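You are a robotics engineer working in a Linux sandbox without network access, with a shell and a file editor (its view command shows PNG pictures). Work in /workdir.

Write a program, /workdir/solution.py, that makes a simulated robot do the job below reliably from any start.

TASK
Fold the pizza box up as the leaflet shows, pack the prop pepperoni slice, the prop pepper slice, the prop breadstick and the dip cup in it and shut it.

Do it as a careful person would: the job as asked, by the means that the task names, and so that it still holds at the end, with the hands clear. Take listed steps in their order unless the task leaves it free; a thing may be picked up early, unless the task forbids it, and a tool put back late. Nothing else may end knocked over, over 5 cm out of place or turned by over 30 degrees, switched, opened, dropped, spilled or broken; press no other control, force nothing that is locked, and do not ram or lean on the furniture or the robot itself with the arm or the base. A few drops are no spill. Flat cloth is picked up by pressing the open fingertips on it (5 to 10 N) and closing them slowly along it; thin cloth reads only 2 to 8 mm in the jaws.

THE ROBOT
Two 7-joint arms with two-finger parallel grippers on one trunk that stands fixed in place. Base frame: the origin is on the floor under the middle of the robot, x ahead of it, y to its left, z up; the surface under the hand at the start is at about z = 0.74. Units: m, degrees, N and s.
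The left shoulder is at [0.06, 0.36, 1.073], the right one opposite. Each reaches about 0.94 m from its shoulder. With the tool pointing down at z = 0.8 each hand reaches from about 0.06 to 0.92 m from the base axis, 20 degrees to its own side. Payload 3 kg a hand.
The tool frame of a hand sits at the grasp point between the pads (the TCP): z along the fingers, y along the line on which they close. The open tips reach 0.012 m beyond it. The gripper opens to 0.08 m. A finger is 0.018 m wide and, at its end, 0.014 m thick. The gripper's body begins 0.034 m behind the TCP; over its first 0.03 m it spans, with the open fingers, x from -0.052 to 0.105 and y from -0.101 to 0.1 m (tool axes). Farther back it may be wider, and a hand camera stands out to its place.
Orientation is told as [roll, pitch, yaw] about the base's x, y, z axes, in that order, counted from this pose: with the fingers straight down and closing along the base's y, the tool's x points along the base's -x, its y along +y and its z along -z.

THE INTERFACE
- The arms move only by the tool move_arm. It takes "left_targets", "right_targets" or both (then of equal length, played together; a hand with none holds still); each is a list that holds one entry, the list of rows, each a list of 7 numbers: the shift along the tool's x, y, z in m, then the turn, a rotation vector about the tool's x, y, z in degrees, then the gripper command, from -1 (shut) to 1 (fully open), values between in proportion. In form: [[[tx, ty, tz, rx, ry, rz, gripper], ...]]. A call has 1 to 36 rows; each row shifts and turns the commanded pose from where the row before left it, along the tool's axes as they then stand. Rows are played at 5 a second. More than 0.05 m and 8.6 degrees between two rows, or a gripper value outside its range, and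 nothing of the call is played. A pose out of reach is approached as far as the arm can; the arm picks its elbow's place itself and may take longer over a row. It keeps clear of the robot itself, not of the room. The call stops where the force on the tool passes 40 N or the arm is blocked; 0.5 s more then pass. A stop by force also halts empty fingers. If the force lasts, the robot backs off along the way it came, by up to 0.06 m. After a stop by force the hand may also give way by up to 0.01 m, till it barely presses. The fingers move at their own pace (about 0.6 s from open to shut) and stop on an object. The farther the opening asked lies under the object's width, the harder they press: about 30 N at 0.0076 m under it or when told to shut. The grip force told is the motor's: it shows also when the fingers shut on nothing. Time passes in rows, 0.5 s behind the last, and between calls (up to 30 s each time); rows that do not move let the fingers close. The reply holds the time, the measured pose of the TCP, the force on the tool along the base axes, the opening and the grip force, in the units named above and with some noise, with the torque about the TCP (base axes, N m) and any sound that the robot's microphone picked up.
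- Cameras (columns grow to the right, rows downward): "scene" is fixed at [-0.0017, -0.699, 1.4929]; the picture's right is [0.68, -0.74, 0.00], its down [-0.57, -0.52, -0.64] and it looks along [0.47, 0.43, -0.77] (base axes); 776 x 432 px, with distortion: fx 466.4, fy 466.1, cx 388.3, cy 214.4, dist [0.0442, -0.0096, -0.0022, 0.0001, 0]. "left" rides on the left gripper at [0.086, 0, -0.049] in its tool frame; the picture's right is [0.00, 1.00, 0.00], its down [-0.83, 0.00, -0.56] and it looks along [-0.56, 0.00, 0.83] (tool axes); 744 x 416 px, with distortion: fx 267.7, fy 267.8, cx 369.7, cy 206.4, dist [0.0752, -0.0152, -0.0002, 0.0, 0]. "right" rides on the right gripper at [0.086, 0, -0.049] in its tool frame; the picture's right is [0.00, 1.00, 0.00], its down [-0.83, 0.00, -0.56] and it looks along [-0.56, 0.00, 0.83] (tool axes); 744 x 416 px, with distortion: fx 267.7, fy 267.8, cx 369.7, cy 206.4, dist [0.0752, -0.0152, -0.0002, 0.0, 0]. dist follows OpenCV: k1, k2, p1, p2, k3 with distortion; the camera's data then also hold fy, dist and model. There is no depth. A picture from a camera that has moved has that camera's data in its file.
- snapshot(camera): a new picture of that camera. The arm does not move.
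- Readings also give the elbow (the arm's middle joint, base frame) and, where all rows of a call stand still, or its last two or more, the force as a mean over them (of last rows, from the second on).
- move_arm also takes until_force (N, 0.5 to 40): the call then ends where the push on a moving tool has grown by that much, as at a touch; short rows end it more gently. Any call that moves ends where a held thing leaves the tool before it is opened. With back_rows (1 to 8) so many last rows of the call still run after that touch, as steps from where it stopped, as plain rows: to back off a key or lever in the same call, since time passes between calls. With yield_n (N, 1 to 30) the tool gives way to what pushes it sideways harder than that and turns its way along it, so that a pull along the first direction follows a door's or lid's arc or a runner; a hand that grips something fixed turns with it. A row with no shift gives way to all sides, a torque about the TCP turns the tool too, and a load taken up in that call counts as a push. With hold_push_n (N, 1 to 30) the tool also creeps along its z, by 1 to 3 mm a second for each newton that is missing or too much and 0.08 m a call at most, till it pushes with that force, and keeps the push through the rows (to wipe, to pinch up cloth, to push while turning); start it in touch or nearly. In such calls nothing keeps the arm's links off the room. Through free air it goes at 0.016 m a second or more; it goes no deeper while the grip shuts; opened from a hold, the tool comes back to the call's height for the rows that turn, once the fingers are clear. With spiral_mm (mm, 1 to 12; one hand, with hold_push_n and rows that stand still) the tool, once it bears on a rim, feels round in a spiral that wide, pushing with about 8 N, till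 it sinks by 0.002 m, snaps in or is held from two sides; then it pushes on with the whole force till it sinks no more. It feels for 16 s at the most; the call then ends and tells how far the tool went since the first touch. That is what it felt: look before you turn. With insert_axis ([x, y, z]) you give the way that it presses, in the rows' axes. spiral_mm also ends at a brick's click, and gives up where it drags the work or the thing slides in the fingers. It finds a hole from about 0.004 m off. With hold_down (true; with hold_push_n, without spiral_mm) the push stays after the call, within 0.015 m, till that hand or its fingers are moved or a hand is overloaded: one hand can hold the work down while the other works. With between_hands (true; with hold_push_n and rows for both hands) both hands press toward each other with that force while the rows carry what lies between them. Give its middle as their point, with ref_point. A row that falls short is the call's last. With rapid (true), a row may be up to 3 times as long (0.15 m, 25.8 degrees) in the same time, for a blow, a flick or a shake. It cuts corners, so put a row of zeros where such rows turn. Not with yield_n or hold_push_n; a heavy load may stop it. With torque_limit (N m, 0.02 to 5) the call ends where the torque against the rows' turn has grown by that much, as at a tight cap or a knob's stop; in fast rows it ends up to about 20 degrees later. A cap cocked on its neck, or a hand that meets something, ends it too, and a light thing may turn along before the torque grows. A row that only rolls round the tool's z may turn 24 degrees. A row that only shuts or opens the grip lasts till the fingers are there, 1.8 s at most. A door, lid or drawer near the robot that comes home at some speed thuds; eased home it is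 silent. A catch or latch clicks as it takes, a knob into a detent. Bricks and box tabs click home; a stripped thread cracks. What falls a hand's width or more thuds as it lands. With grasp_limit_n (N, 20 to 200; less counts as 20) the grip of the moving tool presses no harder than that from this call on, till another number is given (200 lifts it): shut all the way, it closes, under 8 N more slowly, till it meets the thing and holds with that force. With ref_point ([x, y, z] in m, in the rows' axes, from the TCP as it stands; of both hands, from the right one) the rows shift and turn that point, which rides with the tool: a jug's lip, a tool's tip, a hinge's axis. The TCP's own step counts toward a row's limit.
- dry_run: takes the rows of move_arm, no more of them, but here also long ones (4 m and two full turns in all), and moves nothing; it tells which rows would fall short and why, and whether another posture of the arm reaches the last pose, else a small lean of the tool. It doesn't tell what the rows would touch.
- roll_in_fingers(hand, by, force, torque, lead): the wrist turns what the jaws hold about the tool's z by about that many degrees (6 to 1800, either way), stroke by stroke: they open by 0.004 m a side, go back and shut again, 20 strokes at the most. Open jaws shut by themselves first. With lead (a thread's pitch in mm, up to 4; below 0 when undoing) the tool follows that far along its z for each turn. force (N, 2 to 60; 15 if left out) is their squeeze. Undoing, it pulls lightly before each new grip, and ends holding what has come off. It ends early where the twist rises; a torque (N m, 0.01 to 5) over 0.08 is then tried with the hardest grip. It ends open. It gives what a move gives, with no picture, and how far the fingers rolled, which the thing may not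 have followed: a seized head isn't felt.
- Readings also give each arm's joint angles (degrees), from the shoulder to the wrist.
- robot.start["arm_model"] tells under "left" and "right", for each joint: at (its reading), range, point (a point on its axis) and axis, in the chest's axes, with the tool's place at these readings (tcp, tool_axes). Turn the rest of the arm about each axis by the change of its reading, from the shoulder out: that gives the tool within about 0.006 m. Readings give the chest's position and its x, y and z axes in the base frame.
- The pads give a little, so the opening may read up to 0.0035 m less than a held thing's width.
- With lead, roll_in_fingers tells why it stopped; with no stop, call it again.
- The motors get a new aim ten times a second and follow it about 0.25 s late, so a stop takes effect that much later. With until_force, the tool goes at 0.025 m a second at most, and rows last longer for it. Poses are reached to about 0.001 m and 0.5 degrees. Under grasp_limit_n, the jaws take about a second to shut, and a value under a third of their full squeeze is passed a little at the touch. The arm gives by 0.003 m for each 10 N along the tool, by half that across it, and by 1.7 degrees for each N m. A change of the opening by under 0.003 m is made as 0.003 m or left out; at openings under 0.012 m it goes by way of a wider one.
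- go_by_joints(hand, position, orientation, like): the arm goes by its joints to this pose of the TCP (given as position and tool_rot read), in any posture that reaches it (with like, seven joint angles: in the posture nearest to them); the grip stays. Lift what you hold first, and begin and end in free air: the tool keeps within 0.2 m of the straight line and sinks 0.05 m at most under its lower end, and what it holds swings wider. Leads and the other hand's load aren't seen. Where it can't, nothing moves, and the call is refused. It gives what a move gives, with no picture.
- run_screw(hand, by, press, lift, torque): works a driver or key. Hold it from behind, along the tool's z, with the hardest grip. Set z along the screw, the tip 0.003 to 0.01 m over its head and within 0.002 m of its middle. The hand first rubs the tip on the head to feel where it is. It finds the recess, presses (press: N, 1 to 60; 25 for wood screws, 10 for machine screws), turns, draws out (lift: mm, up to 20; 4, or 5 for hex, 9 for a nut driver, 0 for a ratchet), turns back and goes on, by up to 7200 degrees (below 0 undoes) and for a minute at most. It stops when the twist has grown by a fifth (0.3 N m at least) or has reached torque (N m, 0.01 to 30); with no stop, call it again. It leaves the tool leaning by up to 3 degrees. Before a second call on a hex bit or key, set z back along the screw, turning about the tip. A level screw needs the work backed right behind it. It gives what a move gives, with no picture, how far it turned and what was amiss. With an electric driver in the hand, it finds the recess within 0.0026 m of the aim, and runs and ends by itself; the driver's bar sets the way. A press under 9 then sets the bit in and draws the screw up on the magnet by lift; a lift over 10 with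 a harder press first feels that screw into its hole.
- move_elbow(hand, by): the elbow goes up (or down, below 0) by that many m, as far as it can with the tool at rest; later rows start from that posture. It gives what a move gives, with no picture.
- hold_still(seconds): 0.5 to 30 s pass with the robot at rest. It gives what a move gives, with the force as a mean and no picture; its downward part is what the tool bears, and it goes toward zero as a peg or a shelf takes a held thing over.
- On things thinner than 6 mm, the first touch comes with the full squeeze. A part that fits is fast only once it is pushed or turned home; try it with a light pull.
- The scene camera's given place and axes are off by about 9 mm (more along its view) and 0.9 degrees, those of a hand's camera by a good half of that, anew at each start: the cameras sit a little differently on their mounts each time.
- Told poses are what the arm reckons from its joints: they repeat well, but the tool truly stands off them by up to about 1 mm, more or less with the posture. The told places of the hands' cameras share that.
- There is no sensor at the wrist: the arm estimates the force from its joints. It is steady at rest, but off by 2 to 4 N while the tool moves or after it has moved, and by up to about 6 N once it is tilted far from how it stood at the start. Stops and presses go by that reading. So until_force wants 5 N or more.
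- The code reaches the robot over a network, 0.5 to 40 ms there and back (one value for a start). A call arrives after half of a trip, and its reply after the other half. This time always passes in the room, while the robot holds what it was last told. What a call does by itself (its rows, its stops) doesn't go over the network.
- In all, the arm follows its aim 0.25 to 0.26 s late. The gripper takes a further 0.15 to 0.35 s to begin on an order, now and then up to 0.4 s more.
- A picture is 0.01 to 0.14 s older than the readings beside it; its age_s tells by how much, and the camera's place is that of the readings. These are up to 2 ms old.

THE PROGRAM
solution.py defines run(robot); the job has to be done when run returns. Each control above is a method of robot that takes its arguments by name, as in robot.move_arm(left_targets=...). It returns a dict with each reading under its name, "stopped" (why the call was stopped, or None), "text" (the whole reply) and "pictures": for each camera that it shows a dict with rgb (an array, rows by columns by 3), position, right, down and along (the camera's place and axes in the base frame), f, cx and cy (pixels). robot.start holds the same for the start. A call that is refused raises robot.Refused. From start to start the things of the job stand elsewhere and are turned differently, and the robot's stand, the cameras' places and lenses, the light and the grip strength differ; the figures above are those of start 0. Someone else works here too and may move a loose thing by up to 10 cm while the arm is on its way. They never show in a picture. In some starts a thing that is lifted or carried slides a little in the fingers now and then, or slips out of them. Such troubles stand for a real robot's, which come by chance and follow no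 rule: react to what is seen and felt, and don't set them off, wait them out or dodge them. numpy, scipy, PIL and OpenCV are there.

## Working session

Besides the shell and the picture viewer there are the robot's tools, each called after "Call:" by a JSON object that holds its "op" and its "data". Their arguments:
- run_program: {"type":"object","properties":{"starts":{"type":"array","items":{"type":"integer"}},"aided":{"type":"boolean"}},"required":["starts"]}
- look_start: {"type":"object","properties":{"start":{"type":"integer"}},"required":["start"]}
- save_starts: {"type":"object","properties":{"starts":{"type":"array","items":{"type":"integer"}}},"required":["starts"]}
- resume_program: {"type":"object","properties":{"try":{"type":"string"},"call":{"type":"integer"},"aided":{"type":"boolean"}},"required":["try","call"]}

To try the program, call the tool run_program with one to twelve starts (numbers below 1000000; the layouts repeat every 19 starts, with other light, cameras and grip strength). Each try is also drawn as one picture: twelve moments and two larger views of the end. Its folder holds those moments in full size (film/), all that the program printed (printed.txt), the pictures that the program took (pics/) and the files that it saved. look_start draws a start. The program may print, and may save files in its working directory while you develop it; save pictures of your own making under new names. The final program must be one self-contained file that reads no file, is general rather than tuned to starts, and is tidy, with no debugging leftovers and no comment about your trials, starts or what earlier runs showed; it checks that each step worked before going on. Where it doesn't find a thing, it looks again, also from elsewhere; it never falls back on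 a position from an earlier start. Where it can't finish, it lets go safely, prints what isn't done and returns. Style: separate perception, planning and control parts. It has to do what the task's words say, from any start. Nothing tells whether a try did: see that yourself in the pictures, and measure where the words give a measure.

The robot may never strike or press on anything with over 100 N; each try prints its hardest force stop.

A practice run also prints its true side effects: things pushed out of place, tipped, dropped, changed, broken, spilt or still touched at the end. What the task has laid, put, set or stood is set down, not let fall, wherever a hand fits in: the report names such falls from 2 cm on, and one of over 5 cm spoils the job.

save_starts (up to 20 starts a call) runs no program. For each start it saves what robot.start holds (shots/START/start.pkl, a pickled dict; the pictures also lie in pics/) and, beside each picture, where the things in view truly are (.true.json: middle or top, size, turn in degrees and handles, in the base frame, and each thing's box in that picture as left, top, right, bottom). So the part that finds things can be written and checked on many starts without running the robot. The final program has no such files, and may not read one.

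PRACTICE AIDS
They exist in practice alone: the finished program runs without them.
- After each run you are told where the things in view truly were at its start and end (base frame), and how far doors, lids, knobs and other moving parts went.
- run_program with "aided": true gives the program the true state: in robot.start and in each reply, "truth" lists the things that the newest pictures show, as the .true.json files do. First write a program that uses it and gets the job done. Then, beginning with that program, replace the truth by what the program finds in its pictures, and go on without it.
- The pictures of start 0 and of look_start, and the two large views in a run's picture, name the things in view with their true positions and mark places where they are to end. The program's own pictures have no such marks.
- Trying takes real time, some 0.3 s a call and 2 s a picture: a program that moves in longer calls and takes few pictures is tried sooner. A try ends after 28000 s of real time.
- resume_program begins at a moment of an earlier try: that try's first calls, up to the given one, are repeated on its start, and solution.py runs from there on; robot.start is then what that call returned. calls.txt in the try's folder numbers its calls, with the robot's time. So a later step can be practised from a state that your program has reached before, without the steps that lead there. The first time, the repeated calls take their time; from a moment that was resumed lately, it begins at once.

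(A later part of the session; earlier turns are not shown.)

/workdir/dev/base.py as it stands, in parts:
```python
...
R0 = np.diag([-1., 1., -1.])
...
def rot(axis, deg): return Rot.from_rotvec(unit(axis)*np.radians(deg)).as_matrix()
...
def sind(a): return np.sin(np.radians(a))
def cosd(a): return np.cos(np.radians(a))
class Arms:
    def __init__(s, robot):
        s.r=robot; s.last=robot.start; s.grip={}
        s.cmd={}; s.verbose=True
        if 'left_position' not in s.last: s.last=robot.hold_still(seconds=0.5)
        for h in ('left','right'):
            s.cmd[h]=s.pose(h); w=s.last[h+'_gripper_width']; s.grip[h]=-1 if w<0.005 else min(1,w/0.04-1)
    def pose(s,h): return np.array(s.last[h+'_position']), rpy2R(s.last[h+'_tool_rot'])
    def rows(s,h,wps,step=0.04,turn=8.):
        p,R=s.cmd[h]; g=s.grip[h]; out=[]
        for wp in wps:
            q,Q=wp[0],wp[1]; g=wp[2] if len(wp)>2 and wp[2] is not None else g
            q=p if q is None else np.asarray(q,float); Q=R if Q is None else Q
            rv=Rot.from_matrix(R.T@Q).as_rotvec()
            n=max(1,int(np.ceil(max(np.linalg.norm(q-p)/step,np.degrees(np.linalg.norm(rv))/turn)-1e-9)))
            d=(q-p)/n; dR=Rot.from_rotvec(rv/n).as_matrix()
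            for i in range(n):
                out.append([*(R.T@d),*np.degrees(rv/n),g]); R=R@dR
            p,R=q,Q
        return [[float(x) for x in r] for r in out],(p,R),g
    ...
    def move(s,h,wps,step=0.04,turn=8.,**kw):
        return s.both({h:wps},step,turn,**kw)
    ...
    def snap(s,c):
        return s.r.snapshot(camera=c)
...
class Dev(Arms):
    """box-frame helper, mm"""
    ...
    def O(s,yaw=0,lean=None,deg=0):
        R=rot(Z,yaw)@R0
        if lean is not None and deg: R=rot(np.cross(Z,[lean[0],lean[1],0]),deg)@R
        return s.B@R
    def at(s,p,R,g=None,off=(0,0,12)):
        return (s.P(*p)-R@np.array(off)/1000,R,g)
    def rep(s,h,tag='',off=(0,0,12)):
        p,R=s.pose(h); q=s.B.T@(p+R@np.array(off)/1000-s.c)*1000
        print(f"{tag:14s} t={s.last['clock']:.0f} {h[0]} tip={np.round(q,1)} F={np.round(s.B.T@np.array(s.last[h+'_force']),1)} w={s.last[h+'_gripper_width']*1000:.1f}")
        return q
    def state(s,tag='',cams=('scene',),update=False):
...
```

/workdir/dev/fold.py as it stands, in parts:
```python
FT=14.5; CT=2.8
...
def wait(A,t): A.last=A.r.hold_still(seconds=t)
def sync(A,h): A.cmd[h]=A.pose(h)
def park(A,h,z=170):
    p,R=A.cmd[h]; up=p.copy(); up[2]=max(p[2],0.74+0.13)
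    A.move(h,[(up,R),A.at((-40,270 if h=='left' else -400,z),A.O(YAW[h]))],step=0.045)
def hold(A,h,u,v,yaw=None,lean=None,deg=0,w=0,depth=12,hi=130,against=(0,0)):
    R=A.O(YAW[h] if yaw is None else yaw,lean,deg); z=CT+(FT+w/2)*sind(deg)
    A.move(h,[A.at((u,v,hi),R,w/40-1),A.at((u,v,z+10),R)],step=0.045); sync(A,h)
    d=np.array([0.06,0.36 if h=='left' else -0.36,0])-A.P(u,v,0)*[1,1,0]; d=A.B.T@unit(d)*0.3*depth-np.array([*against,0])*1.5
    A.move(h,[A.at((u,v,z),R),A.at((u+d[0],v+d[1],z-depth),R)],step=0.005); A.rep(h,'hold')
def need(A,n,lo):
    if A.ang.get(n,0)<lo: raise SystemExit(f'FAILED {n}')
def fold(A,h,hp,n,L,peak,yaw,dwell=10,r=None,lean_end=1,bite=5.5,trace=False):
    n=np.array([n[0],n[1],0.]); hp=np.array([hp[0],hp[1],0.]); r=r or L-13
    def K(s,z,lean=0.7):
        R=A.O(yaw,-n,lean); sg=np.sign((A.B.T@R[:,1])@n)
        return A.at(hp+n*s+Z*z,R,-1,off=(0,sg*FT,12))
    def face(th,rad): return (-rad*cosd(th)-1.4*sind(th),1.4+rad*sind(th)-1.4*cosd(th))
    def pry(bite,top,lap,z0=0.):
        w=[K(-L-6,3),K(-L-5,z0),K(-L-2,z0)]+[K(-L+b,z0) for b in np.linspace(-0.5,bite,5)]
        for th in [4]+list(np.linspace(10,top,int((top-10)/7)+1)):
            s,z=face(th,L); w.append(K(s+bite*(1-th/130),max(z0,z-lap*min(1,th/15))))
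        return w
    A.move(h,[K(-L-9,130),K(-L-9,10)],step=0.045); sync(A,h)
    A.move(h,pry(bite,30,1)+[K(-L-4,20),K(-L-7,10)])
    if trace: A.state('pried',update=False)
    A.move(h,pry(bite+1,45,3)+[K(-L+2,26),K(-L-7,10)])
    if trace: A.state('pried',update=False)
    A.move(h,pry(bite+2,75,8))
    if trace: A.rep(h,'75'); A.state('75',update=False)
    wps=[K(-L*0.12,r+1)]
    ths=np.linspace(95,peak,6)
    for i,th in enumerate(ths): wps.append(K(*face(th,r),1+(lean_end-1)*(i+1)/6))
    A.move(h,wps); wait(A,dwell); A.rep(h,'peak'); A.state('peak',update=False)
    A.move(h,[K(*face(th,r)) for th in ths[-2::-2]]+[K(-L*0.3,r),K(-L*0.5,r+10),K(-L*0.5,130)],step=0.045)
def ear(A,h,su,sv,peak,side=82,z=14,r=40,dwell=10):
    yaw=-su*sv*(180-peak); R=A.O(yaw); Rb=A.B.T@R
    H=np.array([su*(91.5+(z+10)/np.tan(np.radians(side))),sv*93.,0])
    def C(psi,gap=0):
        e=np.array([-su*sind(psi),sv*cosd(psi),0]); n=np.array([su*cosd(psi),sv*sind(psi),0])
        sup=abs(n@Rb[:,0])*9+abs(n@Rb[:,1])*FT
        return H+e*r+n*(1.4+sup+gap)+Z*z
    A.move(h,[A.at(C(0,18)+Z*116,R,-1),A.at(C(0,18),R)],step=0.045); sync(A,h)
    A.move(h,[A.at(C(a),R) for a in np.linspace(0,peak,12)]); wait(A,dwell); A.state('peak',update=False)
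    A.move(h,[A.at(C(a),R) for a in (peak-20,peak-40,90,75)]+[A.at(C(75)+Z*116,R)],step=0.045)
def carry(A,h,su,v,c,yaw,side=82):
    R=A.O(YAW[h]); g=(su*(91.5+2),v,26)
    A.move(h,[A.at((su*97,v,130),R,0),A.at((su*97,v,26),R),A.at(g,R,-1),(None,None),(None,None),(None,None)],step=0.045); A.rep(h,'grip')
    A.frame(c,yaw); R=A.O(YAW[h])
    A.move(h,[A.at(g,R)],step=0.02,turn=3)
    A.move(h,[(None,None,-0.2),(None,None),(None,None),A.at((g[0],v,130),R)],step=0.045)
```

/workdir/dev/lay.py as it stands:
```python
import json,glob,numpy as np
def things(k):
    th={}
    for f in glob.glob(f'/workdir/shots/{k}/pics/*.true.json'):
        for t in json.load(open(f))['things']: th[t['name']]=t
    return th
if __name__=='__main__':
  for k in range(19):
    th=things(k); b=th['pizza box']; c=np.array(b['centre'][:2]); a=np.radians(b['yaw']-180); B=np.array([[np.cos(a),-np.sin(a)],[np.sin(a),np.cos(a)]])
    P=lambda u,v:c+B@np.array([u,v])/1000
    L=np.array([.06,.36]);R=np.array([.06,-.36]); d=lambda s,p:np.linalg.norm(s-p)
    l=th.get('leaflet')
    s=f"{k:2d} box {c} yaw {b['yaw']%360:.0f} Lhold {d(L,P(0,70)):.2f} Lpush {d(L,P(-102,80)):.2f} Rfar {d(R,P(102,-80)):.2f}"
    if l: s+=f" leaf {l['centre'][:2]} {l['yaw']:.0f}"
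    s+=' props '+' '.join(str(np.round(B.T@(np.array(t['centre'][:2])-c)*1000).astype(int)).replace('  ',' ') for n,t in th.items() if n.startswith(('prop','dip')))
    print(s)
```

```bash
cd /workdir
python3 - <<'E'
s=open('/workdir/dev/fold.py').read()
i=s.index('def fold('); j=s.index('def ear(')
new='''def fold(A,h,hp,n,L,peak,yaw,dwell=10,r=None,lean_end=2.5,bite=5,trace=False,w=80,z0=0.7,lean0=2.5):
    n=np.array([n[0],n[1],0.]); hp=np.array([hp[0],hp[1],0.]); r=r or L-13
    def K(s,z,lean=lean0):
        R=A.O(yaw,-n,lean); sg=-np.sign((A.B.T@R[:,1])@n)
        return A.at(hp+n*s+Z*z,R,w/40-1,off=(0,sg*w/2,12))
    def face(th,rad): return (-rad*cosd(th)-1.4*sind(th),1.4+rad*sind(th)-1.4*cosd(th))
    def pry(bite,top,lap,fade):
        w=[K(-L-6,3),K(-L-4,z0),K(-L-2,z0)]+[K(-L+b,z0) for b in np.linspace(-0.5,bite,4)]
        for th in [4]+list(np.linspace(10,top,int((top-10)/7)+1)):
            s,z=face(th,L); w.append(K(s+bite*max(0,1-th/fade),max(z0,z+z0-lap*min(1,th/10))))
        return w
    A.move(h,[K(-L-9,130),K(-L-9,10)],step=0.045); sync(A,h)
    w1=pry(bite,38,0.5,200)
    A.move(h,w1+[w1[-1]]*5)
    if trace: A.rep(h,'38'); A.state('38',update=False)
    A.move(h,[K(-L-6,22),K(-L-7,10)])
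    if trace: A.state('pried',update=False)
    A.move(h,pry(bite+1,75,7,80))
    if trace: A.rep(h,'75'); A.state('75',update=False)
    wps=[K(-L*0.12,r+1)]
    ths=np.linspace(95,peak,6)
    for i,th in enumerate(ths): wps.append(K(*face(th,r),lean0+(lean_end-lean0)*(i+1)/6))
    A.move(h,wps); wait(A,dwell); A.rep(h,'peak'); A.state('peak',update=False)
    A.move(h,[K(*face(th,r)) for th in ths[-2::-2]]+[K(-L*0.3,r),K(-L*0.5,r+10),K(-L*0.5,130)],step=0.045)
'''
open('/workdir/dev/fold.py','w').write(s[:i]+new+s[j:])
E
cat > dev/e1.py <<'E'
def run(robot):
    try: go(robot)
    except SystemExit as e: print(e)
def go(robot):
    A=Dev(robot); A.state()
    park(A,'right')
    hold(A,'left',0,45,yaw=0,lean=(0,1),deg=20,depth=11)
    A.state('held')
    fold(A,'right',(-91.5,-78),(1,0),51.2,143,90,trace=True)
    park(A,'left'); A.state('near'); need(A,'right side',60)
    carry(A,'right',-1,-20,(0.5,-0.11),180); park(A,'right'); A.state('carried')
    hold(A,'left',0,45,yaw=0,lean=(0,1),deg=20,depth=11)
    A.state('held')
    fold(A,'right',(91.5,-78),(-1,0),51.2,143,90,trace=True)
    park(A,'left'); park(A,'right'); A.state('far'); need(A,'left side',60)
    hold(A,'right',0,-240,w=60,depth=7)
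    for su in (1,-1):
        ear(A,'left',su,1,150); A.state('ear')
    park(A,'right'); hold(A,'left',0,178,w=60,depth=7)
    for su in (1,-1):
        ear(A,'right',su,-1,150); A.state('ear')
    park(A,'right'); park(A,'left'); A.state('ears'); A.snap('left'); wait(A,0.5)
E
cat dev/base.py dev/fold.py dev/e1.py > solution.py
```

```text
(no output)
```

Call:
{"op": "run_program", "data": {"starts": [4], "aided": true}}

```text
start 4: the program ran to its end; ended at 39 s after 18 calls; force stops 0; side effects: none; picture: runs/030_start4/film.png
truly, at the start (base frame, m): pizza box middle [0.577, -0.093, 0.741], turned 178.0 degrees; prop pepperoni slice middle [0.571, 0.389, 0.751], turned 32.0 degrees; pizza box inside top [0.577, -0.095, 0.743], turned 178.0 degrees; prop pepper slice middle [0.692, 0.187, 0.751], turned -151.0 degrees; prop breadstick middle [0.502, 0.203, 0.751], turned -101.0 degrees; dip cup middle [0.365, 0.243, 0.753], turned 131.0 degrees; pizza box right side middle [0.46, -0.09, 0.741], turned to 0.0 degrees (shut 90.0, open 0.0); pizza box right back ear middle [0.457, -0.211, 0.741], turned to 0.0 degrees (shut 90.0, open 0.0); pizza box back wall middle [0.574, -0.215, 0.741], turned to -0.0 degrees (shut 90.0, open 0.0); pizza box right front ear middle [0.463, 0.033, 0.741], turned to -0.0 degrees (shut 90.0, open 0.0); pizza box front wall middle [0.58, 0.029, 0.741], turned to -0.0 degrees (shut 90.0, open 0.0); pizza box right lid wing middle [0.463, -0.333, 0.741], turned to 0.0 degrees (shut 90.0, open 0.0); pizza box left side middle [0.694, -0.096, 0.741], turned to 0.0 degrees (shut 90.0, open 0.0); pizza box lid middle [0.57, -0.332, 0.741], turned to 0.0 degrees (shut 90.0, open 0.0); pizza box left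 back ear middle [0.691, -0.218, 0.741], turned to 0.0 degrees (shut 90.0, open 0.0); pizza box wall top middle [0.581, 0.058, 0.741], turned to -0.0 degrees (shut 90.0, open 0.0)
truly, at the end (base frame, m): pizza box middle [0.579, -0.091, 0.741], turned 180.0 degrees; prop pepperoni slice middle [0.571, 0.389, 0.751], turned 32.0 degrees; pizza box inside top [0.579, -0.093, 0.743], turned 180.0 degrees; prop pepper slice middle [0.692, 0.187, 0.751], turned -151.0 degrees; prop breadstick middle [0.502, 0.203, 0.751], turned -101.0 degrees; dip cup middle [0.365, 0.243, 0.753], turned 131.0 degrees; pizza box right back ear middle [0.461, -0.213, 0.742], turned to 0.0 degrees (shut 90.0, open 0.0); pizza box right side middle [0.461, -0.091, 0.742], turned to 0.1 degrees (shut 90.0, open 0.0); pizza box back wall middle [0.578, -0.213, 0.741], turned to 0.0 degrees (shut 90.0, open 0.0); pizza box inner wall middle [0.579, 0.088, 0.742], turned to -0.0 degrees (shut 90.0, open 0.0); pizza box wall top middle [0.579, 0.06, 0.742], turned to -0.0 degrees (shut 90.0, open 0.0); pizza box right lid wing middle [0.471, -0.334, 0.742], turned to 0.0 degrees (shut 90.0, open 0.0); pizza box lid middle [0.578, -0.33, 0.741], turned to -0.0 degrees (shut 90.0, open 0.0); pizza box front wall middle [0.579, 0.031, 0.742], turned to 0.0 degrees (shut 90.0, open 0.0); pizza box left back ear middle [0.695, -0.213, 0.742], turned to 0.0 degrees (shut 90.0, open 0.0); pizza box right front ear middle [0.462, 0.032, 0.742], turned to 0.0 degrees (shut 90.0, open 0.0)
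truly, parts that move: pizza box right side turns from 90 (shut) to 0 (open) degrees: 0 at the start, 0 to 0.1 on the way, 0.1 at the end; pizza box right back ear turns from 90 (shut) to 0 (open) degrees: 0 at the start, 0 to 0 on the way, 0 at the end; pizza box back wall turns from 90 (shut) to 0 (open) degrees: -0 at the start, -0 to -0 on the way, 0 at the end; pizza box right front ear turns from 90 (shut) to 0 (open) degrees: -0 at the start, -0 to -0 on the way, 0 at the end; pizza box front wall turns from 90 (shut) to 0 (open) degrees: -0 at the start, -0 to -0 on the way, 0 at the end; pizza box right lid wing turns from 90 (shut) to 0 (open) degrees: 0 at the start, 0 to 0 on the way, 0 at the end; pizza box left side turns from 90 (shut) to 0 (open) degrees: 0 at the start, 0 to 0.1 on the way, 0.1 at the end; pizza box lid turns from 90 (shut) to 0 (open) degrees: 0 at the start, 0 to 0 on the way, -0 at the end
   [] 
hold           t=8 l tip=[-0.1 44.9  6.3] F=[-1.5 -3.6 17.9] w=0.0
   [held]  | moved 0.1 -0.1 0.0
38             t=15 r tip=[-88.3 -78.9  33.5] F=[-0.7 -0.6  1.1] w=80.0
   [38]  | moved 2.0 0.7 0.8
   [pried]  | moved 2.0 0.7 0.8
75             t=20 r tip=[-65.6 -78.7  45.6] F=[-0.1  0.4  1. ] w=80.0
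   [75]  | moved 2.8 0.8 1.1
peak           t=33 r tip=[-23.2 -78.4  27.9] F=[-8.2 -0.8  4.6] w=80.0
   [peak]  | moved 3.1 1.3 1.2
   [near]  | moved 1.5 1.6 1.4
FAILED right side
```

```bash
cd /workdir; cat runs/030_start4/calls.txt | cut -c1-150; cat > dev/e2.py <<'E'
def run(robot):
    A=Dev(robot); A.state()
    park(A,'right')
    hold(A,'left',0,45,yaw=0,lean=(0,1),deg=20,depth=13)
    A.state('held')
    h='right'; L=51.2; n=X
    for V,z0,lean in [(-78,0.7,2.5),(-78,-0.3,2.5),(-60,0.7,2.5)]:
        hp=np.array([-91.5,V,0])
        R=A.O(90,-n,lean); sg=-np.sign((A.B.T@R[:,1])@n); off=(0,sg*40,12)
        K=lambda s,z:A.at(hp+n*s+Z*z,R,1,off=off)
        A.move(h,[K(-L-9,60),K(-L-9,10)],step=0.045); sync(A,h)
        A.move(h,[K(-L-6,3),K(-L-4,z0)]); print('--',V,z0,lean)
        for b,z in [(-2,z0),(1,z0),(3,z0),(5,z0),(5,z0+2),(5,z0+5),(5.5,z0+10)]:
            A.move(h,[K(-L+b,z)]); q=A.rep(h,f'{b} {z:.1f}',off); A.state('',update=False)
            if b==3: A.snap('right')
        A.move(h,[K(-L-6,12)]); A.state('end')
E
cat dev/base.py dev/fold.py dev/e2.py > solution.py
```

```text
1 0.1 s snapshot
2 3.2 s move_arm
3 6.5 s move_arm
4 8.0 s move_arm
5 8.1 s snapshot
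6 11.0 s move_arm
7 15.1 s move_arm
8 15.1 s snapshot
9 16.1 s move_arm
10 16.1 s snapshot
11 20.3 s move_arm
12 20.3 s snapshot
13 22.2 s move_arm
14 32.8 s hold_still
15 32.8 s snapshot
16 35.5 s move_arm
17 39.1 s move_arm
18 39.1 s snapshot
```

Call:
{"op": "run_program", "data": {"starts": [4], "aided": true}}

```text
start 4: the program ran to its end; ended at 35 s after 62 calls; force stops 0; side effects: pizza is still touched; picture: runs/031_start4/film.png
truly, at the start (base frame, m): pizza box middle [0.577, -0.093, 0.741], turned 178.0 degrees; prop pepperoni slice middle [0.571, 0.389, 0.751], turned 32.0 degrees; pizza box inside top [0.577, -0.095, 0.743], turned 178.0 degrees; prop pepper slice middle [0.692, 0.187, 0.751], turned -151.0 degrees; prop breadstick middle [0.502, 0.203, 0.751], turned -101.0 degrees; dip cup middle [0.365, 0.243, 0.753], turned 131.0 degrees; pizza box right side middle [0.46, -0.09, 0.741], turned to 0.0 degrees (shut 90.0, open 0.0); pizza box right back ear middle [0.457, -0.211, 0.741], turned to 0.0 degrees (shut 90.0, open 0.0); pizza box back wall middle [0.574, -0.215, 0.741], turned to -0.0 degrees (shut 90.0, open 0.0); pizza box right front ear middle [0.463, 0.033, 0.741], turned to -0.0 degrees (shut 90.0, open 0.0); pizza box front wall middle [0.58, 0.029, 0.741], turned to -0.0 degrees (shut 90.0, open 0.0); pizza box right lid wing middle [0.463, -0.333, 0.741], turned to 0.0 degrees (shut 90.0, open 0.0); pizza box left side middle [0.694, -0.096, 0.741], turned to 0.0 degrees (shut 90.0, open 0.0); pizza box lid middle [0.57, -0.332, 0.741], turned to 0.0 degrees (shut 90.0, open 0.0); pizza box left back ear middle [0.691, -0.218, 0.741], turned to 0.0 degrees (shut 90.0, open 0.0); pizza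 box wall top middle [0.581, 0.058, 0.741], turned to -0.0 degrees (shut 90.0, open 0.0)
truly, at the end (base frame, m): pizza box middle [0.582, -0.091, 0.741], turned -180.0 degrees; prop pepperoni slice middle [0.571, 0.389, 0.751], turned 32.0 degrees; prop pepper slice middle [0.692, 0.187, 0.751], turned -151.0 degrees; prop breadstick middle [0.502, 0.203, 0.751], turned -101.0 degrees; pizza box right side middle [0.465, -0.092, 0.741], turned to 0.0 degrees (shut 90.0, open 0.0); pizza box right back ear middle [0.465, -0.213, 0.742], turned to 0.0 degrees (shut 90.0, open 0.0); pizza box front wall middle [0.581, 0.031, 0.742], turned to 0.0 degrees (shut 90.0, open 0.0); pizza box wall top middle [0.581, 0.06, 0.742], turned to -0.0 degrees (shut 90.0, open 0.0); pizza box left side middle [0.699, -0.091, 0.742], turned to 0.0 degrees (shut 90.0, open 0.0); pizza box inner wall middle [0.581, 0.089, 0.742], turned to -0.0 degrees (shut 90.0, open 0.0); pizza box back wall middle [0.582, -0.213, 0.741], turned to 0.0 degrees (shut 90.0, open 0.0); pizza box right front ear middle [0.464, 0.031, 0.741], turned to 0.0 degrees (shut 90.0, open 0.0); pizza box left front ear middle [0.698, 0.032, 0.742], turned to 0.0 degrees (shut 90.0, open 0.0); pizza box right lid wing middle [0.476, -0.334, 0.742], turned to 0.0 degrees (shut 90.0, open 0.0); pizza box left back ear middle [0.699, -0.212, 0.742], turned to 0.0 degrees (shut 90.0, open 0.0); pizza box lid middle [0.583, -0.33, 0.741], turned to -0.0 degrees (shut 90.0, open 0.0)
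truly, parts that move: pizza box right side turns from 90 (shut) to 0 (open) degrees: 0 at the start, 0 to 9.1 on the way, 0 at the end; pizza box right back ear turns from 90 (shut) to 0 (open) degrees: 0 at the start, 0 to 0 on the way, 0 at the end; pizza box back wall turns from 90 (shut) to 0 (open) degrees: -0 at the start, -0 to -0 on the way, 0 at the end; pizza box right front ear turns from 90 (shut) to 0 (open) degrees: -0 at the start, -0 to -0 on the way, 0 at the end; pizza box front wall turns from 90 (shut) to 0 (open) degrees: -0 at the start, -0 to -0 on the way, 0 at the end; pizza box right lid wing turns from 90 (shut) to 0 (open) degrees: 0 at the start, 0 to 0 on the way, 0 at the end; pizza box left side turns from 90 (shut) to 0 (open) degrees: 0 at the start, 0 to 0 on the way, 0 at the end; pizza box lid turns from 90 (shut) to 0 (open) degrees: 0 at the start, 0 to 0 on the way, -0 at the end
   [] 
hold           t=8 l tip=[-0.1 44.9  5.9] F=[-3.2 -2.6 21.8] w=0.0
   [held]  | moved 0.1 -0.1 0.0
-- -78 0.7 2.5
-2 0.7         t=12 r tip=[-145.2  -79.     0.7] F=[-0.6  0.6  0.5] w=80.0
   []  | moved -0.0 0.1 -0.0
1 0.7          t=13 r tip=[-142.6  -78.6    0.9] F=[-1.1 -0.5  1.5] w=80.0
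   []  | moved 0.1 0.1 0.1
3 0.7          t=14 r tip=[-142.2  -78.7    0.9] F=[-4.8 -2.   1.6] w=80.0
   []  | moved 0.3 0.2 0.1
5 0.7          t=15 r tip=[-140.5  -79.3    0.9] F=[-6.5 -3.9  1.9] w=80.0
   []  | moved 1.2 0.5 0.4
5 2.7          t=16 r tip=[-140.1  -79.5    2.2] F=[-6.2 -1.8 -0.2] w=80.0
   []  | moved 1.4 0.6 0.5
5 5.7          t=16 r tip=[-140.1  -79.6    4.9] F=[-4.6 -1.3  0. ] w=80.0
   [] NearS=4 | moved 1.5 0.5 0.6
5.5 10.7       t=17 r tip=[-137.5  -78.1   11. ] F=[-0.2 -0.1 -0.3] w=80.0
   []  | moved 1.6 0.6 0.6
   [end]  | moved 1.6 0.6 0.6
-- -78 -0.3 2.5
-2 -0.3        t=21 r tip=[-145.   -78.4    0.5] F=[-2.3  0.6  2.5] w=80.0
   []  | moved 0.0 0.0 0.0
1 -0.3         t=22 r tip=[-142.7  -78.2    0.4] F=[-2.4  1.2  2.9] w=80.0
   []  | moved 0.0 0.0 0.0
3 -0.3         t=22 r tip=[-142.4  -78.2    0.3] F=[-7.3  1.4  3.7] w=80.0
   []  | moved 0.0 -0.0 -0.0
5 -0.3         t=23 r tip=[-141.6  -78.4    0.3] F=[-11.7  -1.    6.2] w=80.0
   []  | moved 0.6 0.6 0.2
5 1.7          t=24 r tip=[-140.3  -79.2    0.5] F=[-6.9 -0.7  0.9] w=80.0
   []  | moved 1.5 0.7 0.5
5 4.7          t=25 r tip=[-140.   -79.2    3.4] F=[-5.  -2.3 -0.9] w=80.0
   [] NearS=4 | moved 1.5 0.7 0.5
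5.5 9.7        t=26 r tip=[-139.5  -79.4    7.6] F=[-5.7 -1.6 -3.1] w=80.0
   [] NearS=9 | moved 1.7 0.8 0.7
   [end]  | moved 1.8 0.7 0.7
-- -60 0.7 2.5
-2 0.7         t=30 r tip=[-145.1  -60.9    0.8] F=[-0.9  0.7  0. ] w=80.0
   []  | moved 0.0 0.0 -0.0
1 0.7          t=30 r tip=[-142.5  -60.7    0.8] F=[-2.3  0.5  0.1] w=80.0
   []  | moved 0.0 0.0 -0.0
3 0.7          t=31 r tip=[-142.3  -60.8    0.9] F=[-5.7 -0.4  0.8] w=80.0
   []  | moved 0.0 0.0 -0.0
5 0.7          t=32 r tip=[-141.4  -61.2    0.6] F=[-9.  -3.1  2.4] w=80.0
   []  | moved 0.7 0.3 0.2
5 2.7          t=33 r tip=[-141.2  -61.5    1.5] F=[-7.7 -2.8  0.2] w=80.0
   []  | moved 0.7 0.3 0.3
5 5.7          t=34 r tip=[-140.6  -61.4    4.3] F=[-7.2 -3.4 -1.8] w=80.0
   [] NearS=4 | moved 1.0 0.3 0.4
5.5 10.7       t=34 r tip=[-140.   -61.6    9. ] F=[-6.3 -3.  -2.2] w=80.0
   [] NearS=9 | moved 1.3 0.5 0.5
   [end]  | moved 1.2 0.5 0.5
```

```bash
cd /workdir; cat > dev/e2.py <<'E'
def run(robot):
    A=Dev(robot); A.state()
    Rl=A.O(-179,(1,0),15); Rr=A.O(90)
    A.move('right',[A.at((-220,-90,200),Rr,1)])
    A.move('left',[A.at((55,150,200),A.O(-90),1),A.at((55,30,150),Rl,1),A.at((55,30,10),Rl)])
    A.move('left',[(None,None)]*12,hold_push_n=28,hold_down=True); A.rep('left','hold')
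    A.state(quiet=True); V=-20; e=-142.7; h='right'
    for face,lean,bs in [('pad',2.3,(2,3.5,5,8)),('back',0,(2,3.5,5,8))]:
        Rr=A.O(90,(-1,0),lean); s=np.sign((A.B.T@Rr[:,1])[0])
        off=(0,-s*40,12) if face=='pad' else (0,s*14.5,12)
        K=lambda b,z:A.at((e+b,V,z),Rr,1 if face=='pad' else -1,off=off)
        A.move(h,[K(-8,25),(None,None),(None,None)]); z0=-0.6
        def q(): p,R=A.pose(h); return A.B.T@(p+R@np.array(off)/1000-A.c)*1000
        for b in bs:
            A.move(h,[K(-6,12)]); A.state(quiet=True); sync(A,h)
            A.move(h,[K(-6,2),K(-4,z0),K(-1,z0),K(b/2,z0),K(b,z0)]); a=A.state(quiet=True)['right side']
            F=A.B.T@np.array(A.last['right_force']); p=q()
            line=f'{face} b{b}: u{p[0]-e:.1f} z{p[2]:.1f} F{F[0]:.0f},{F[2]:.0f} th{a:.1f} ->'
            A.move(h,[K(b,4),K(b+0.8,10)])
            for k in range(4):
                a=A.state(quiet=True)['right side']; F=A.B.T@np.array(A.last['right_force']); p=q()
                line+=f' [z{p[2]:.1f} h{p[2]-51.2*sind(a):.2f} F{F[0]:.0f},{F[2]:.0f}]'
                wait(A,1.5)
            print(line)
            A.move(h,[K(-6,11)])
E
cat dev/base.py dev/fold.py dev/e2.py > solution.py
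```

```text
(no output)
```

Call:
{"op": "run_program", "data": {"starts": [4], "aided": true}}

```text
start 4: the program ran to its end; ended at 114 s after 119 calls; force stops 4, the hardest at 40 N; side effects: pizza is still touched; picture: runs/032_start4/film.png
truly, at the start (base frame, m): pizza box middle [0.577, -0.093, 0.741], turned 178.0 degrees; prop pepperoni slice middle [0.571, 0.389, 0.751], turned 32.0 degrees; pizza box inside top [0.577, -0.095, 0.743], turned 178.0 degrees; prop pepper slice middle [0.692, 0.187, 0.751], turned -151.0 degrees; prop breadstick middle [0.502, 0.203, 0.751], turned -101.0 degrees; dip cup middle [0.365, 0.243, 0.753], turned 131.0 degrees; pizza box right side middle [0.46, -0.09, 0.741], turned to 0.0 degrees (shut 90.0, open 0.0); pizza box right back ear middle [0.457, -0.211, 0.741], turned to 0.0 degrees (shut 90.0, open 0.0); pizza box back wall middle [0.574, -0.215, 0.741], turned to -0.0 degrees (shut 90.0, open 0.0); pizza box right front ear middle [0.463, 0.033, 0.741], turned to -0.0 degrees (shut 90.0, open 0.0); pizza box front wall middle [0.58, 0.029, 0.741], turned to -0.0 degrees (shut 90.0, open 0.0); pizza box right lid wing middle [0.463, -0.333, 0.741], turned to 0.0 degrees (shut 90.0, open 0.0); pizza box left side middle [0.694, -0.096, 0.741], turned to 0.0 degrees (shut 90.0, open 0.0); pizza box lid middle [0.57, -0.332, 0.741], turned to 0.0 degrees (shut 90.0, open 0.0); pizza box left back ear middle [0.691, -0.218, 0.741], turned to 0.0 degrees (shut 90.0, open 0.0); pizza box wall top middle [0.581, 0.058, 0.741], turned to -0.0 degrees (shut 90.0, open 0.0)
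truly, at the end (base frame, m): pizza box middle [0.603, -0.096, 0.741], turned 179.0 degrees; prop pepperoni slice middle [0.571, 0.389, 0.751], turned 32.0 degrees; pizza box inside top [0.603, -0.097, 0.743], turned 179.0 degrees; prop pepper slice middle [0.692, 0.187, 0.751], turned -151.0 degrees; prop breadstick middle [0.502, 0.203, 0.751], turned -101.0 degrees; dip cup middle [0.365, 0.243, 0.753], turned 131.0 degrees; pizza box right side middle [0.486, -0.094, 0.742], turned to 1.1 degrees (shut 90.0, open 0.0); pizza box left side middle [0.72, -0.097, 0.742], turned to 1.3 degrees (shut 90.0, open 0.0); pizza box front wall middle [0.604, 0.027, 0.742], turned to 0.0 degrees (shut 90.0, open 0.0); pizza box right back ear middle [0.484, -0.216, 0.742], turned to 0.0 degrees (shut 90.0, open 0.0); pizza box left front ear middle [0.721, 0.025, 0.742], turned to 0.1 degrees (shut 90.0, open 0.0); pizza box wall top middle [0.605, 0.056, 0.742], turned to -0.0 degrees (shut 90.0, open 0.0); pizza box right front ear middle [0.487, 0.028, 0.742], turned to -0.0 degrees (shut 90.0, open 0.0); pizza box inner wall middle [0.605, 0.084, 0.742], turned to -0.0 degrees (shut 90.0, open 0.0); pizza box back wall middle [0.601, -0.218, 0.742], turned to 0.0 degrees (shut 90.0, open 0.0); pizza box left back ear middle [0.718, -0.219, 0.742], turned to 0.0 degrees (shut 90.0, open 0.0)
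truly, parts that move: pizza box right side turns from 90 (shut) to 0 (open) degrees: 0 at the start, 0 to 9 on the way, 1.1 at the end; pizza box right back ear turns from 90 (shut) to 0 (open) degrees: 0 at the start, 0 to 0 on the way, 0 at the end; pizza box back wall turns from 90 (shut) to 0 (open) degrees: -0 at the start, -0 to -0 on the way, 0 at the end; pizza box right front ear turns from 90 (shut) to 0 (open) degrees: -0 at the start, -0 to -0 on the way, -0 at the end; pizza box front wall turns from 90 (shut) to 0 (open) degrees: -0 at the start, -0 to -0 on the way, 0 at the end; pizza box right lid wing turns from 90 (shut) to 0 (open) degrees: 0 at the start, 0 to 0 on the way, -0 at the end; pizza box left side turns from 90 (shut) to 0 (open) degrees: 0 at the start, 0 to 1.3 on the way, 1.3 at the end; pizza box lid turns from 90 (shut) to 0 (open) degrees: 0 at the start, 0 to 0 on the way, 0 at the end
   [] 
hold           t=12 l tip=[54.7 29.2  5.7] F=[-6.3  6.4 29.8] w=79.5
pad b2: u0.3 z0.6 F-7,5 th0.0 -> [z7.7 h0.79 F-4,-2] [z10.0 h9.79 F0,0] [z10.0 h9.79 F-0,0] [z10.0 h9.79 F-0,0]
pad b3.5: u0.5 z0.3 F-10,3 th0.0 -> [z8.2 h0.20 F-8,-1] [z8.2 h0.20 F-8,-1] [z8.3 h0.30 F-8,-1] [z8.3 h0.30 F-7,-1]
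pad b5: u0.4 z0.3 F-13,7 th-0.0 -> [z7.7 h0.45 F-11,-1] [z7.7 h0.45 F-10,-1] [z7.7 h0.45 F-10,-1] [z7.7 h0.45 F-10,-1]
pad b8: u0.4 z0.4 F-20,9 th-0.0 -> [z7.3 h0.31 F-17,-1] [z7.3 h0.31 F-17,-1] [z7.3 h0.31 F-16,-1] [z7.3 h0.31 F-16,-1]
   !! ['right'] stopped in row 5 (right hand): the force on the tool passed its limit at 40 N (the readings are from after the stop); the commanded pose is now the measured one
   !! ['right'] stopped in row 1 (right hand): the force on the tool passed its limit at 40 N (the readings are from after the stop); the commanded pose is now the measured one
back b2: u-6.2 z0.7 F-4,1 th-0.0 -> [z0.3 h0.30 F1,1] [z-0.2 h-0.20 F-0,0] [z-0.2 h-0.20 F-1,0] [z-0.2 h-0.20 F-0,0]
back b3.5: u1.1 z-0.1 F-4,3 th-0.0 -> [z9.4 h9.37 F-1,1] [z9.3 h9.27 F-1,0] [z9.3 h9.27 F-1,0] [z9.3 h9.27 F-1,0]
   !! ['right'] stopped in row 4 (right hand): the force on the tool passed its limit at 40 N (the readings are from after the stop); the commanded pose is now the measured one
back b5: u-7.7 z0.1 F-6,0 th0.0 -> [z10.2 h9.66 F0,0] [z10.2 h9.66 F0,0] [z10.2 h9.66 F0,0] [z10.2 h9.66 F0,0]
   !! ['right'] stopped in row 5 (right hand): the force on the tool passed its limit at 40 N (the readings are from after the stop); the commanded pose is now the measured one
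back b8: u-0.0 z0.1 F0,1 th0.5 -> [z10.1 h9.12 F-1,-0] [z9.9 h8.92 F-0,-0] [z9.9 h8.92 F-0,0] [z9.9 h8.92 F-1,0]
```

```bash
cd /workdir
python3 - <<'E'
s=open('/workdir/dev/fold.py').read()
i=s.index('def fold('); j=s.index('def ear(')
new='''def pry(A,h,hp,n,L,yaw,top=50,bite=6.5,lean=2.3,dwell=3,trace=False):
    n=np.array([n[0],n[1],0.]); hp=np.array([hp[0],hp[1],0.])
    R=A.O(yaw,-n,lean); sg=-np.sign((A.B.T@R[:,1])@n); off=np.array((0,sg*40,12))
    K=lambda s,z:A.at(hp+n*s+Z*z,R,1,off=off)
    def q():
        p,Q=A.pose(h); d=A.B.T@(p+Q@off/1000-A.c)*1000-hp; return d@n,d[2]
    A.move(h,[K(-L-8,130),K(-L-8,8)],step=0.045); sync(A,h)
    A.move(h,[K(-L-6,3),K(-L-6,1),K(-L-6,-1.2)]); zt=q()[1]
    A.move(h,[K(-L-6,zt+0.3),K(-L-3,zt+0.3),K(-L-1,zt+0.3),K(-L+1,zt+0.3),K(-L+3,zt+0.3)]); e,z1=q()
    s0=e+L
    w=[K(e+b,zt+0.3) for b in (bite-1.5,bite)]
    for th in [4]+list(np.linspace(10,top,int((top-10)/8)+1)): w.append(K(s0-(L-bite)*cosd(th),zt+0.3+(L-bite)*sind(th)))
    A.move(h,w); wait(A,dwell); s,z=q()
    if trace: print(f'   pry zt {zt:.1f} z1 {z1:.1f} edge {s0:.1f} r {np.hypot(s-s0,z-zt):.1f} F',np.round(A.B.T@np.array(A.last[h+'_force']),1)); A.state('top',update=False)
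    A.move(h,[K(s0-(L+4)*cosd(top),(L+4)*sind(top)),K(-L-8,(L+4)*sind(top))])
    if trace: A.state('pried',update=False)
    return s0
def bend(A,h,hp,n,L,peak,yaw,dwell=10,lap=11,lean=8,lean_end=20,trace=False):
    n=np.array([n[0],n[1],0.]); hp=np.array([hp[0],hp[1],0.]); r=L-13
    def K(s,z,ln=lean):
        R=A.O(yaw,-n,ln); sg=np.sign((A.B.T@R[:,1])@n)
        return A.at(hp+n*s+Z*z,R,-1,off=(0,sg*FT,12))
    def face(th,rad): return (-rad*cosd(th)-1.4*sind(th),1.4+rad*sind(th)-1.4*cosd(th))
    d=lap*np.tan(np.radians(lean))
    w=[K(-L-12,45),(None,None),(None,None),K(-L-8,7),K(-L-2,7)]
    for th in np.linspace(20,76,8):
        s,z=face(th,L); w.append(K(s+d,z-lap))
    ths=np.linspace(90,peak,6)
    for i,th in enumerate(ths): w.append(K(*face(th,r),lean+(lean_end-lean)*i/5))
    A.move(h,w); wait(A,dwell)
    if trace: A.rep(h,'peak'); A.state('peak',update=False)
    A.move(h,[K(*face(th,r),lean_end) for th in ths[-2::-2]]+[K(-L*0.4,r),K(-L*0.5,r+10),K(-L*0.5,130)],step=0.045)
def fold(A,h,hp,n,L,peak,yaw,trace=False,**kw):
    s0=pry(A,h,hp,n,L,yaw,trace=trace)
    bend(A,h,np.array(hp)+np.array(n)*s0,n,L,peak,yaw,trace=trace,**kw)
'''
open('/workdir/dev/fold.py','w').write(s[:i]+new+s[j:])
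E
cat > dev/e1.py <<'E'
def run(robot):
    try: go(robot)
    except SystemExit as e: print(e)
def go(robot):
    A=Dev(robot); A.state()
    park(A,'right')
    hold(A,'left',55,15,yaw=-180,lean=(0,1),deg=20,depth=13,against=(1,0))
    A.state('held')
    fold(A,'right',(-91.5,-15),(1,0),51.2,143,90,trace=True)
    park(A,'left'); A.state('near'); need(A,'right side',60)
    carry(A,'right',-1,-20,(0.5,-0.11),180); park(A,'right'); A.state('carried')
    hold(A,'right',-55,-15,yaw=0,lean=(0,-1),deg=20,depth=13,against=(-1,0))
    A.state('held')
    fold(A,'left',(91.5,15),(-1,0),51.2,143,-90,trace=True)
    park(A,'left'); park(A,'right'); A.state('far'); need(A,'left side',60)
    hold(A,'right',0,-240,w=60,depth=7)
    for su in (1,-1):
        ear(A,'left',su,1,150); A.state('ear')
    park(A,'right'); hold(A,'left',0,178,w=60,depth=7)
    for su in (1,-1):
        ear(A,'right',su,-1,150); A.state('ear')
    park(A,'right'); park(A,'left'); A.state('ears'); A.snap('left'); wait(A,0.5)
E
cat dev/base.py dev/fold.py dev/e1.py > solution.py
```

```text
(no output)
```

Call:
{"op": "run_program", "data": {"starts": [4], "aided": true}}

```text
start 4: the program ran to its end; ended at 42 s after 20 calls; force stops 0; side effects: none; picture: runs/033_start4/film.png
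truly, at the start (base frame, m): pizza box middle [0.577, -0.093, 0.741], turned 178.0 degrees; prop pepperoni slice middle [0.571, 0.389, 0.751], turned 32.0 degrees; pizza box inside top [0.577, -0.095, 0.743], turned 178.0 degrees; prop pepper slice middle [0.692, 0.187, 0.751], turned -151.0 degrees; prop breadstick middle [0.502, 0.203, 0.751], turned -101.0 degrees; dip cup middle [0.365, 0.243, 0.753], turned 131.0 degrees; pizza box right side middle [0.46, -0.09, 0.741], turned to 0.0 degrees (shut 90.0, open 0.0); pizza box right back ear middle [0.457, -0.211, 0.741], turned to 0.0 degrees (shut 90.0, open 0.0); pizza box back wall middle [0.574, -0.215, 0.741], turned to -0.0 degrees (shut 90.0, open 0.0); pizza box right front ear middle [0.463, 0.033, 0.741], turned to -0.0 degrees (shut 90.0, open 0.0); pizza box front wall middle [0.58, 0.029, 0.741], turned to -0.0 degrees (shut 90.0, open 0.0); pizza box right lid wing middle [0.463, -0.333, 0.741], turned to 0.0 degrees (shut 90.0, open 0.0); pizza box left side middle [0.694, -0.096, 0.741], turned to 0.0 degrees (shut 90.0, open 0.0); pizza box lid middle [0.57, -0.332, 0.741], turned to 0.0 degrees (shut 90.0, open 0.0); pizza box left back ear middle [0.691, -0.218, 0.741], turned to 0.0 degrees (shut 90.0, open 0.0); pizza box wall top middle [0.581, 0.058, 0.741], turned to -0.0 degrees (shut 90.0, open 0.0)
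truly, at the end (base frame, m): pizza box middle [0.586, -0.094, 0.742], turned 178.0 degrees; prop pepperoni slice middle [0.571, 0.389, 0.751], turned 32.0 degrees; pizza box inside top [0.586, -0.096, 0.743], turned 178.0 degrees; prop pepper slice middle [0.692, 0.187, 0.751], turned -151.0 degrees; prop breadstick middle [0.502, 0.203, 0.751], turned -101.0 degrees; dip cup middle [0.365, 0.243, 0.753], turned 131.0 degrees; pizza box right side middle [0.469, -0.09, 0.742], turned to -0.0 degrees (shut 90.0, open 0.0); pizza box front wall middle [0.591, 0.028, 0.742], turned to 0.0 degrees (shut 90.0, open 0.0); pizza box wall top middle [0.593, 0.057, 0.742], turned to -0.0 degrees (shut 90.0, open 0.0); pizza box inner wall middle [0.594, 0.085, 0.742], turned to -0.0 degrees (shut 90.0, open 0.0); pizza box right back ear middle [0.464, -0.211, 0.742], turned to 0.0 degrees (shut 90.0, open 0.0); pizza box left front ear middle [0.708, 0.023, 0.742], turned to 0.0 degrees (shut 90.0, open 0.0); pizza box right front ear middle [0.474, 0.033, 0.742], turned to 0.0 degrees (shut 90.0, open 0.0); pizza box back wall middle [0.581, -0.217, 0.742], turned to -0.0 degrees (shut 90.0, open 0.0); pizza box left side middle [0.703, -0.099, 0.742], turned to 0.0 degrees (shut 90.0, open 0.0); pizza box right lid wing middle [0.469, -0.333, 0.742], turned to 0.0 degrees (shut 90.0, open 0.0)
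truly, parts that move: pizza box right side turns from 90 (shut) to 0 (open) degrees: 0 at the start, 0 to 0 on the way, -0 at the end; pizza box right back ear turns from 90 (shut) to 0 (open) degrees: 0 at the start, 0 to 0 on the way, 0 at the end; pizza box back wall turns from 90 (shut) to 0 (open) degrees: -0 at the start, -0 to -0 on the way, -0 at the end; pizza box right front ear turns from 90 (shut) to 0 (open) degrees: -0 at the start, -0 to -0 on the way, 0 at the end; pizza box front wall turns from 90 (shut) to 0 (open) degrees: -0 at the start, -0 to -0 on the way, 0 at the end; pizza box right lid wing turns from 90 (shut) to 0 (open) degrees: 0 at the start, 0 to 0 on the way, 0 at the end; pizza box left side turns from 90 (shut) to 0 (open) degrees: 0 at the start, 0 to 0 on the way, 0 at the end; pizza box lid turns from 90 (shut) to 0 (open) degrees: 0 at the start, 0 to 0 on the way, 0 at the end
   [] 
   !! ['left'] left hand out of reach, approached as far as the arm can: row 18 (row 18: joint 7 at its end (1 is at the shoulder); short by 0.016 m and 6.0 degrees)
   !! ['left'] left hand out of reach, approached as far as the arm can: row 2 (row 2: joint 7 at its end (1 is at the shoulder); short by 0.003 m and 1.0 degrees)
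hold           t=10 l tip=[ 19.4 120.1 134.1] F=[-1.5  0.5  1.9] w=0.0
   [held]  | moved -0.1 -0.1 -0.0
   pry zt 0.5 z1 0.3 edge 2.7 r 44.3 F [-0.2  0.3  0.8]
   [top]  | moved 9.5 -1.3 -0.7
   [pried]  | moved 9.6 -1.3 -0.7
peak           t=38 r tip=[-72.8 -15.6  20.5] F=[-0.7  0.6  1. ] w=0.0
   [peak]  | moved 9.6 -1.3 -0.7
   !! ['left'] left hand out of reach, approached as far as the arm can: row 1 (row 1: joint 7 at its end (1 is at the shoulder); short by 0.027 m and 0.0 degrees)
   [near]  | moved 9.6 -1.3 -0.7
FAILED right side
```

```bash
cd /workdir; python3 - <<'E'
s=open('/workdir/dev/base.py').read()
s=s.replace('''        for wp in wps:
            q,Q=wp[0],wp[1];''','''        wps=list(wps)
        while wps:
            wp=wps.pop(0)
            if wp[1] is not None:
                a,b=hyaw(h,R),hyaw(h,wp[1])
                if abs(a-b)>120:
                    wps.insert(0,wp); wp=(None if wp[0] is None else (p+wp[0])/2,rot(Z,(a+b)/2)@R0,*wp[2:])
            q,Q=wp[0],wp[1];''')
s=s.replace('class Arms:','''def hyaw(h,R):
    M=R@R0.T; a=np.degrees(np.arctan2(M[1,0]-M[0,1],M[0,0]+M[1,1])); m=-70 if h=='left' else 70
    return (a-m+180)%360-180+m
class Arms:''')
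open('/workdir/dev/base.py','w').write(s)
E
cat dev/base.py dev/fold.py dev/e1.py > solution.py
```

```text
(no output)
```

Call:
{"op": "run_program", "data": {"starts": [4], "aided": true}}

```text
start 4: the program ran to its end; ended at 43 s after 19 calls; force stops 1, the hardest at 40 N; side effects: none; picture: runs/034_start4/film.png
truly, at the start (base frame, m): pizza box middle [0.577, -0.093, 0.741], turned 178.0 degrees; prop pepperoni slice middle [0.571, 0.389, 0.751], turned 32.0 degrees; pizza box inside top [0.577, -0.095, 0.743], turned 178.0 degrees; prop pepper slice middle [0.692, 0.187, 0.751], turned -151.0 degrees; prop breadstick middle [0.502, 0.203, 0.751], turned -101.0 degrees; dip cup middle [0.365, 0.243, 0.753], turned 131.0 degrees; pizza box right side middle [0.46, -0.09, 0.741], turned to 0.0 degrees (shut 90.0, open 0.0); pizza box right back ear middle [0.457, -0.211, 0.741], turned to 0.0 degrees (shut 90.0, open 0.0); pizza box back wall middle [0.574, -0.215, 0.741], turned to -0.0 degrees (shut 90.0, open 0.0); pizza box right front ear middle [0.463, 0.033, 0.741], turned to -0.0 degrees (shut 90.0, open 0.0); pizza box front wall middle [0.58, 0.029, 0.741], turned to -0.0 degrees (shut 90.0, open 0.0); pizza box right lid wing middle [0.463, -0.333, 0.741], turned to 0.0 degrees (shut 90.0, open 0.0); pizza box left side middle [0.694, -0.096, 0.741], turned to 0.0 degrees (shut 90.0, open 0.0); pizza box lid middle [0.57, -0.332, 0.741], turned to 0.0 degrees (shut 90.0, open 0.0); pizza box left back ear middle [0.691, -0.218, 0.741], turned to 0.0 degrees (shut 90.0, open 0.0); pizza box wall top middle [0.581, 0.058, 0.741], turned to -0.0 degrees (shut 90.0, open 0.0)
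truly, at the end (base frame, m): pizza box middle [0.578, -0.094, 0.742], turned 179.0 degrees; prop pepperoni slice middle [0.571, 0.389, 0.751], turned 32.0 degrees; pizza box inside top [0.578, -0.095, 0.743], turned 179.0 degrees; prop pepper slice middle [0.692, 0.187, 0.751], turned -151.0 degrees; prop breadstick middle [0.502, 0.203, 0.751], turned -101.0 degrees; dip cup middle [0.365, 0.243, 0.753], turned 131.0 degrees; pizza box right side middle [0.461, -0.092, 0.742], turned to 0.0 degrees (shut 90.0, open 0.0); pizza box right back ear middle [0.459, -0.214, 0.742], turned to 0.0 degrees (shut 90.0, open 0.0); pizza box right front ear middle [0.463, 0.031, 0.742], turned to 0.0 degrees (shut 90.0, open 0.0); pizza box inner wall middle [0.581, 0.086, 0.742], turned to -0.0 degrees (shut 90.0, open 0.0); pizza box wall top middle [0.58, 0.057, 0.742], turned to -0.0 degrees (shut 90.0, open 0.0); pizza box back wall middle [0.576, -0.216, 0.742], turned to -0.0 degrees (shut 90.0, open 0.0); pizza box front wall middle [0.58, 0.029, 0.742], turned to 0.0 degrees (shut 90.0, open 0.0); pizza box right lid wing middle [0.467, -0.335, 0.742], turned to 0.0 degrees (shut 90.0, open 0.0); pizza box left front ear middle [0.697, 0.027, 0.742], turned to 0.0 degrees (shut 90.0, open 0.0); pizza box left side middle [0.695, -0.096, 0.742], turned to 0.1 degrees (shut 90.0, open 0.0)
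truly, parts that move: pizza box right side turns from 90 (shut) to 0 (open) degrees: 0 at the start, 0 to 12.8 on the way, 0 at the end; pizza box right back ear turns from 90 (shut) to 0 (open) degrees: 0 at the start, 0 to 0 on the way, 0 at the end; pizza box back wall turns from 90 (shut) to 0 (open) degrees: -0 at the start, -0 to -0 on the way, -0 at the end; pizza box right front ear turns from 90 (shut) to 0 (open) degrees: -0 at the start, -0 to -0 on the way, 0 at the end; pizza box front wall turns from 90 (shut) to 0 (open) degrees: -0 at the start, -0 to -0 on the way, 0 at the end; pizza box right lid wing turns from 90 (shut) to 0 (open) degrees: 0 at the start, 0 to 0 on the way, 0 at the end; pizza box left side turns from 90 (shut) to 0 (open) degrees: 0 at the start, 0 to 0.1 on the way, 0.1 at the end; pizza box lid turns from 90 (shut) to 0 (open) degrees: 0 at the start, 0 to 0 on the way, 0 at the end
   [] 
hold           t=11 l tip=[55.6 16.2  6.5] F=[ 3.1 -1.6 20.6] w=0.0
   [held]  | moved -0.0 -0.1 0.0
   !! ['right'] right hand out of reach, approached as far as the arm can: row 9 (row 9: the arm would meet the other arm; short by 0.007 m and 0.0 degrees)
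   !! ['right'] right hand out of reach, approached as far as the arm can: row 6 (row 6: the arm would meet the other arm; short by 0.006 m and 0.0 degrees)
   pry zt 0.5 z1 1.1 edge 0.4 r 48.9 F [-13.2  -1.8  -1.5]
   [top] NearS=13 | moved 2.0 0.1 0.6
   [pried]  | moved 1.9 0.0 0.7
   !! ['right'] stopped in row 6 (right hand): the force on the tool passed its limit at 40 N (the readings are from after the stop); the commanded pose is now the measured one
peak           t=36 r tip=[-180.4  -12.8    1.9] F=[-1.4 -0.6  3.9] w=0.2
   [peak]  | moved 1.0 -0.7 0.6
   [near]  | moved 0.7 -0.8 0.7
FAILED right side
```

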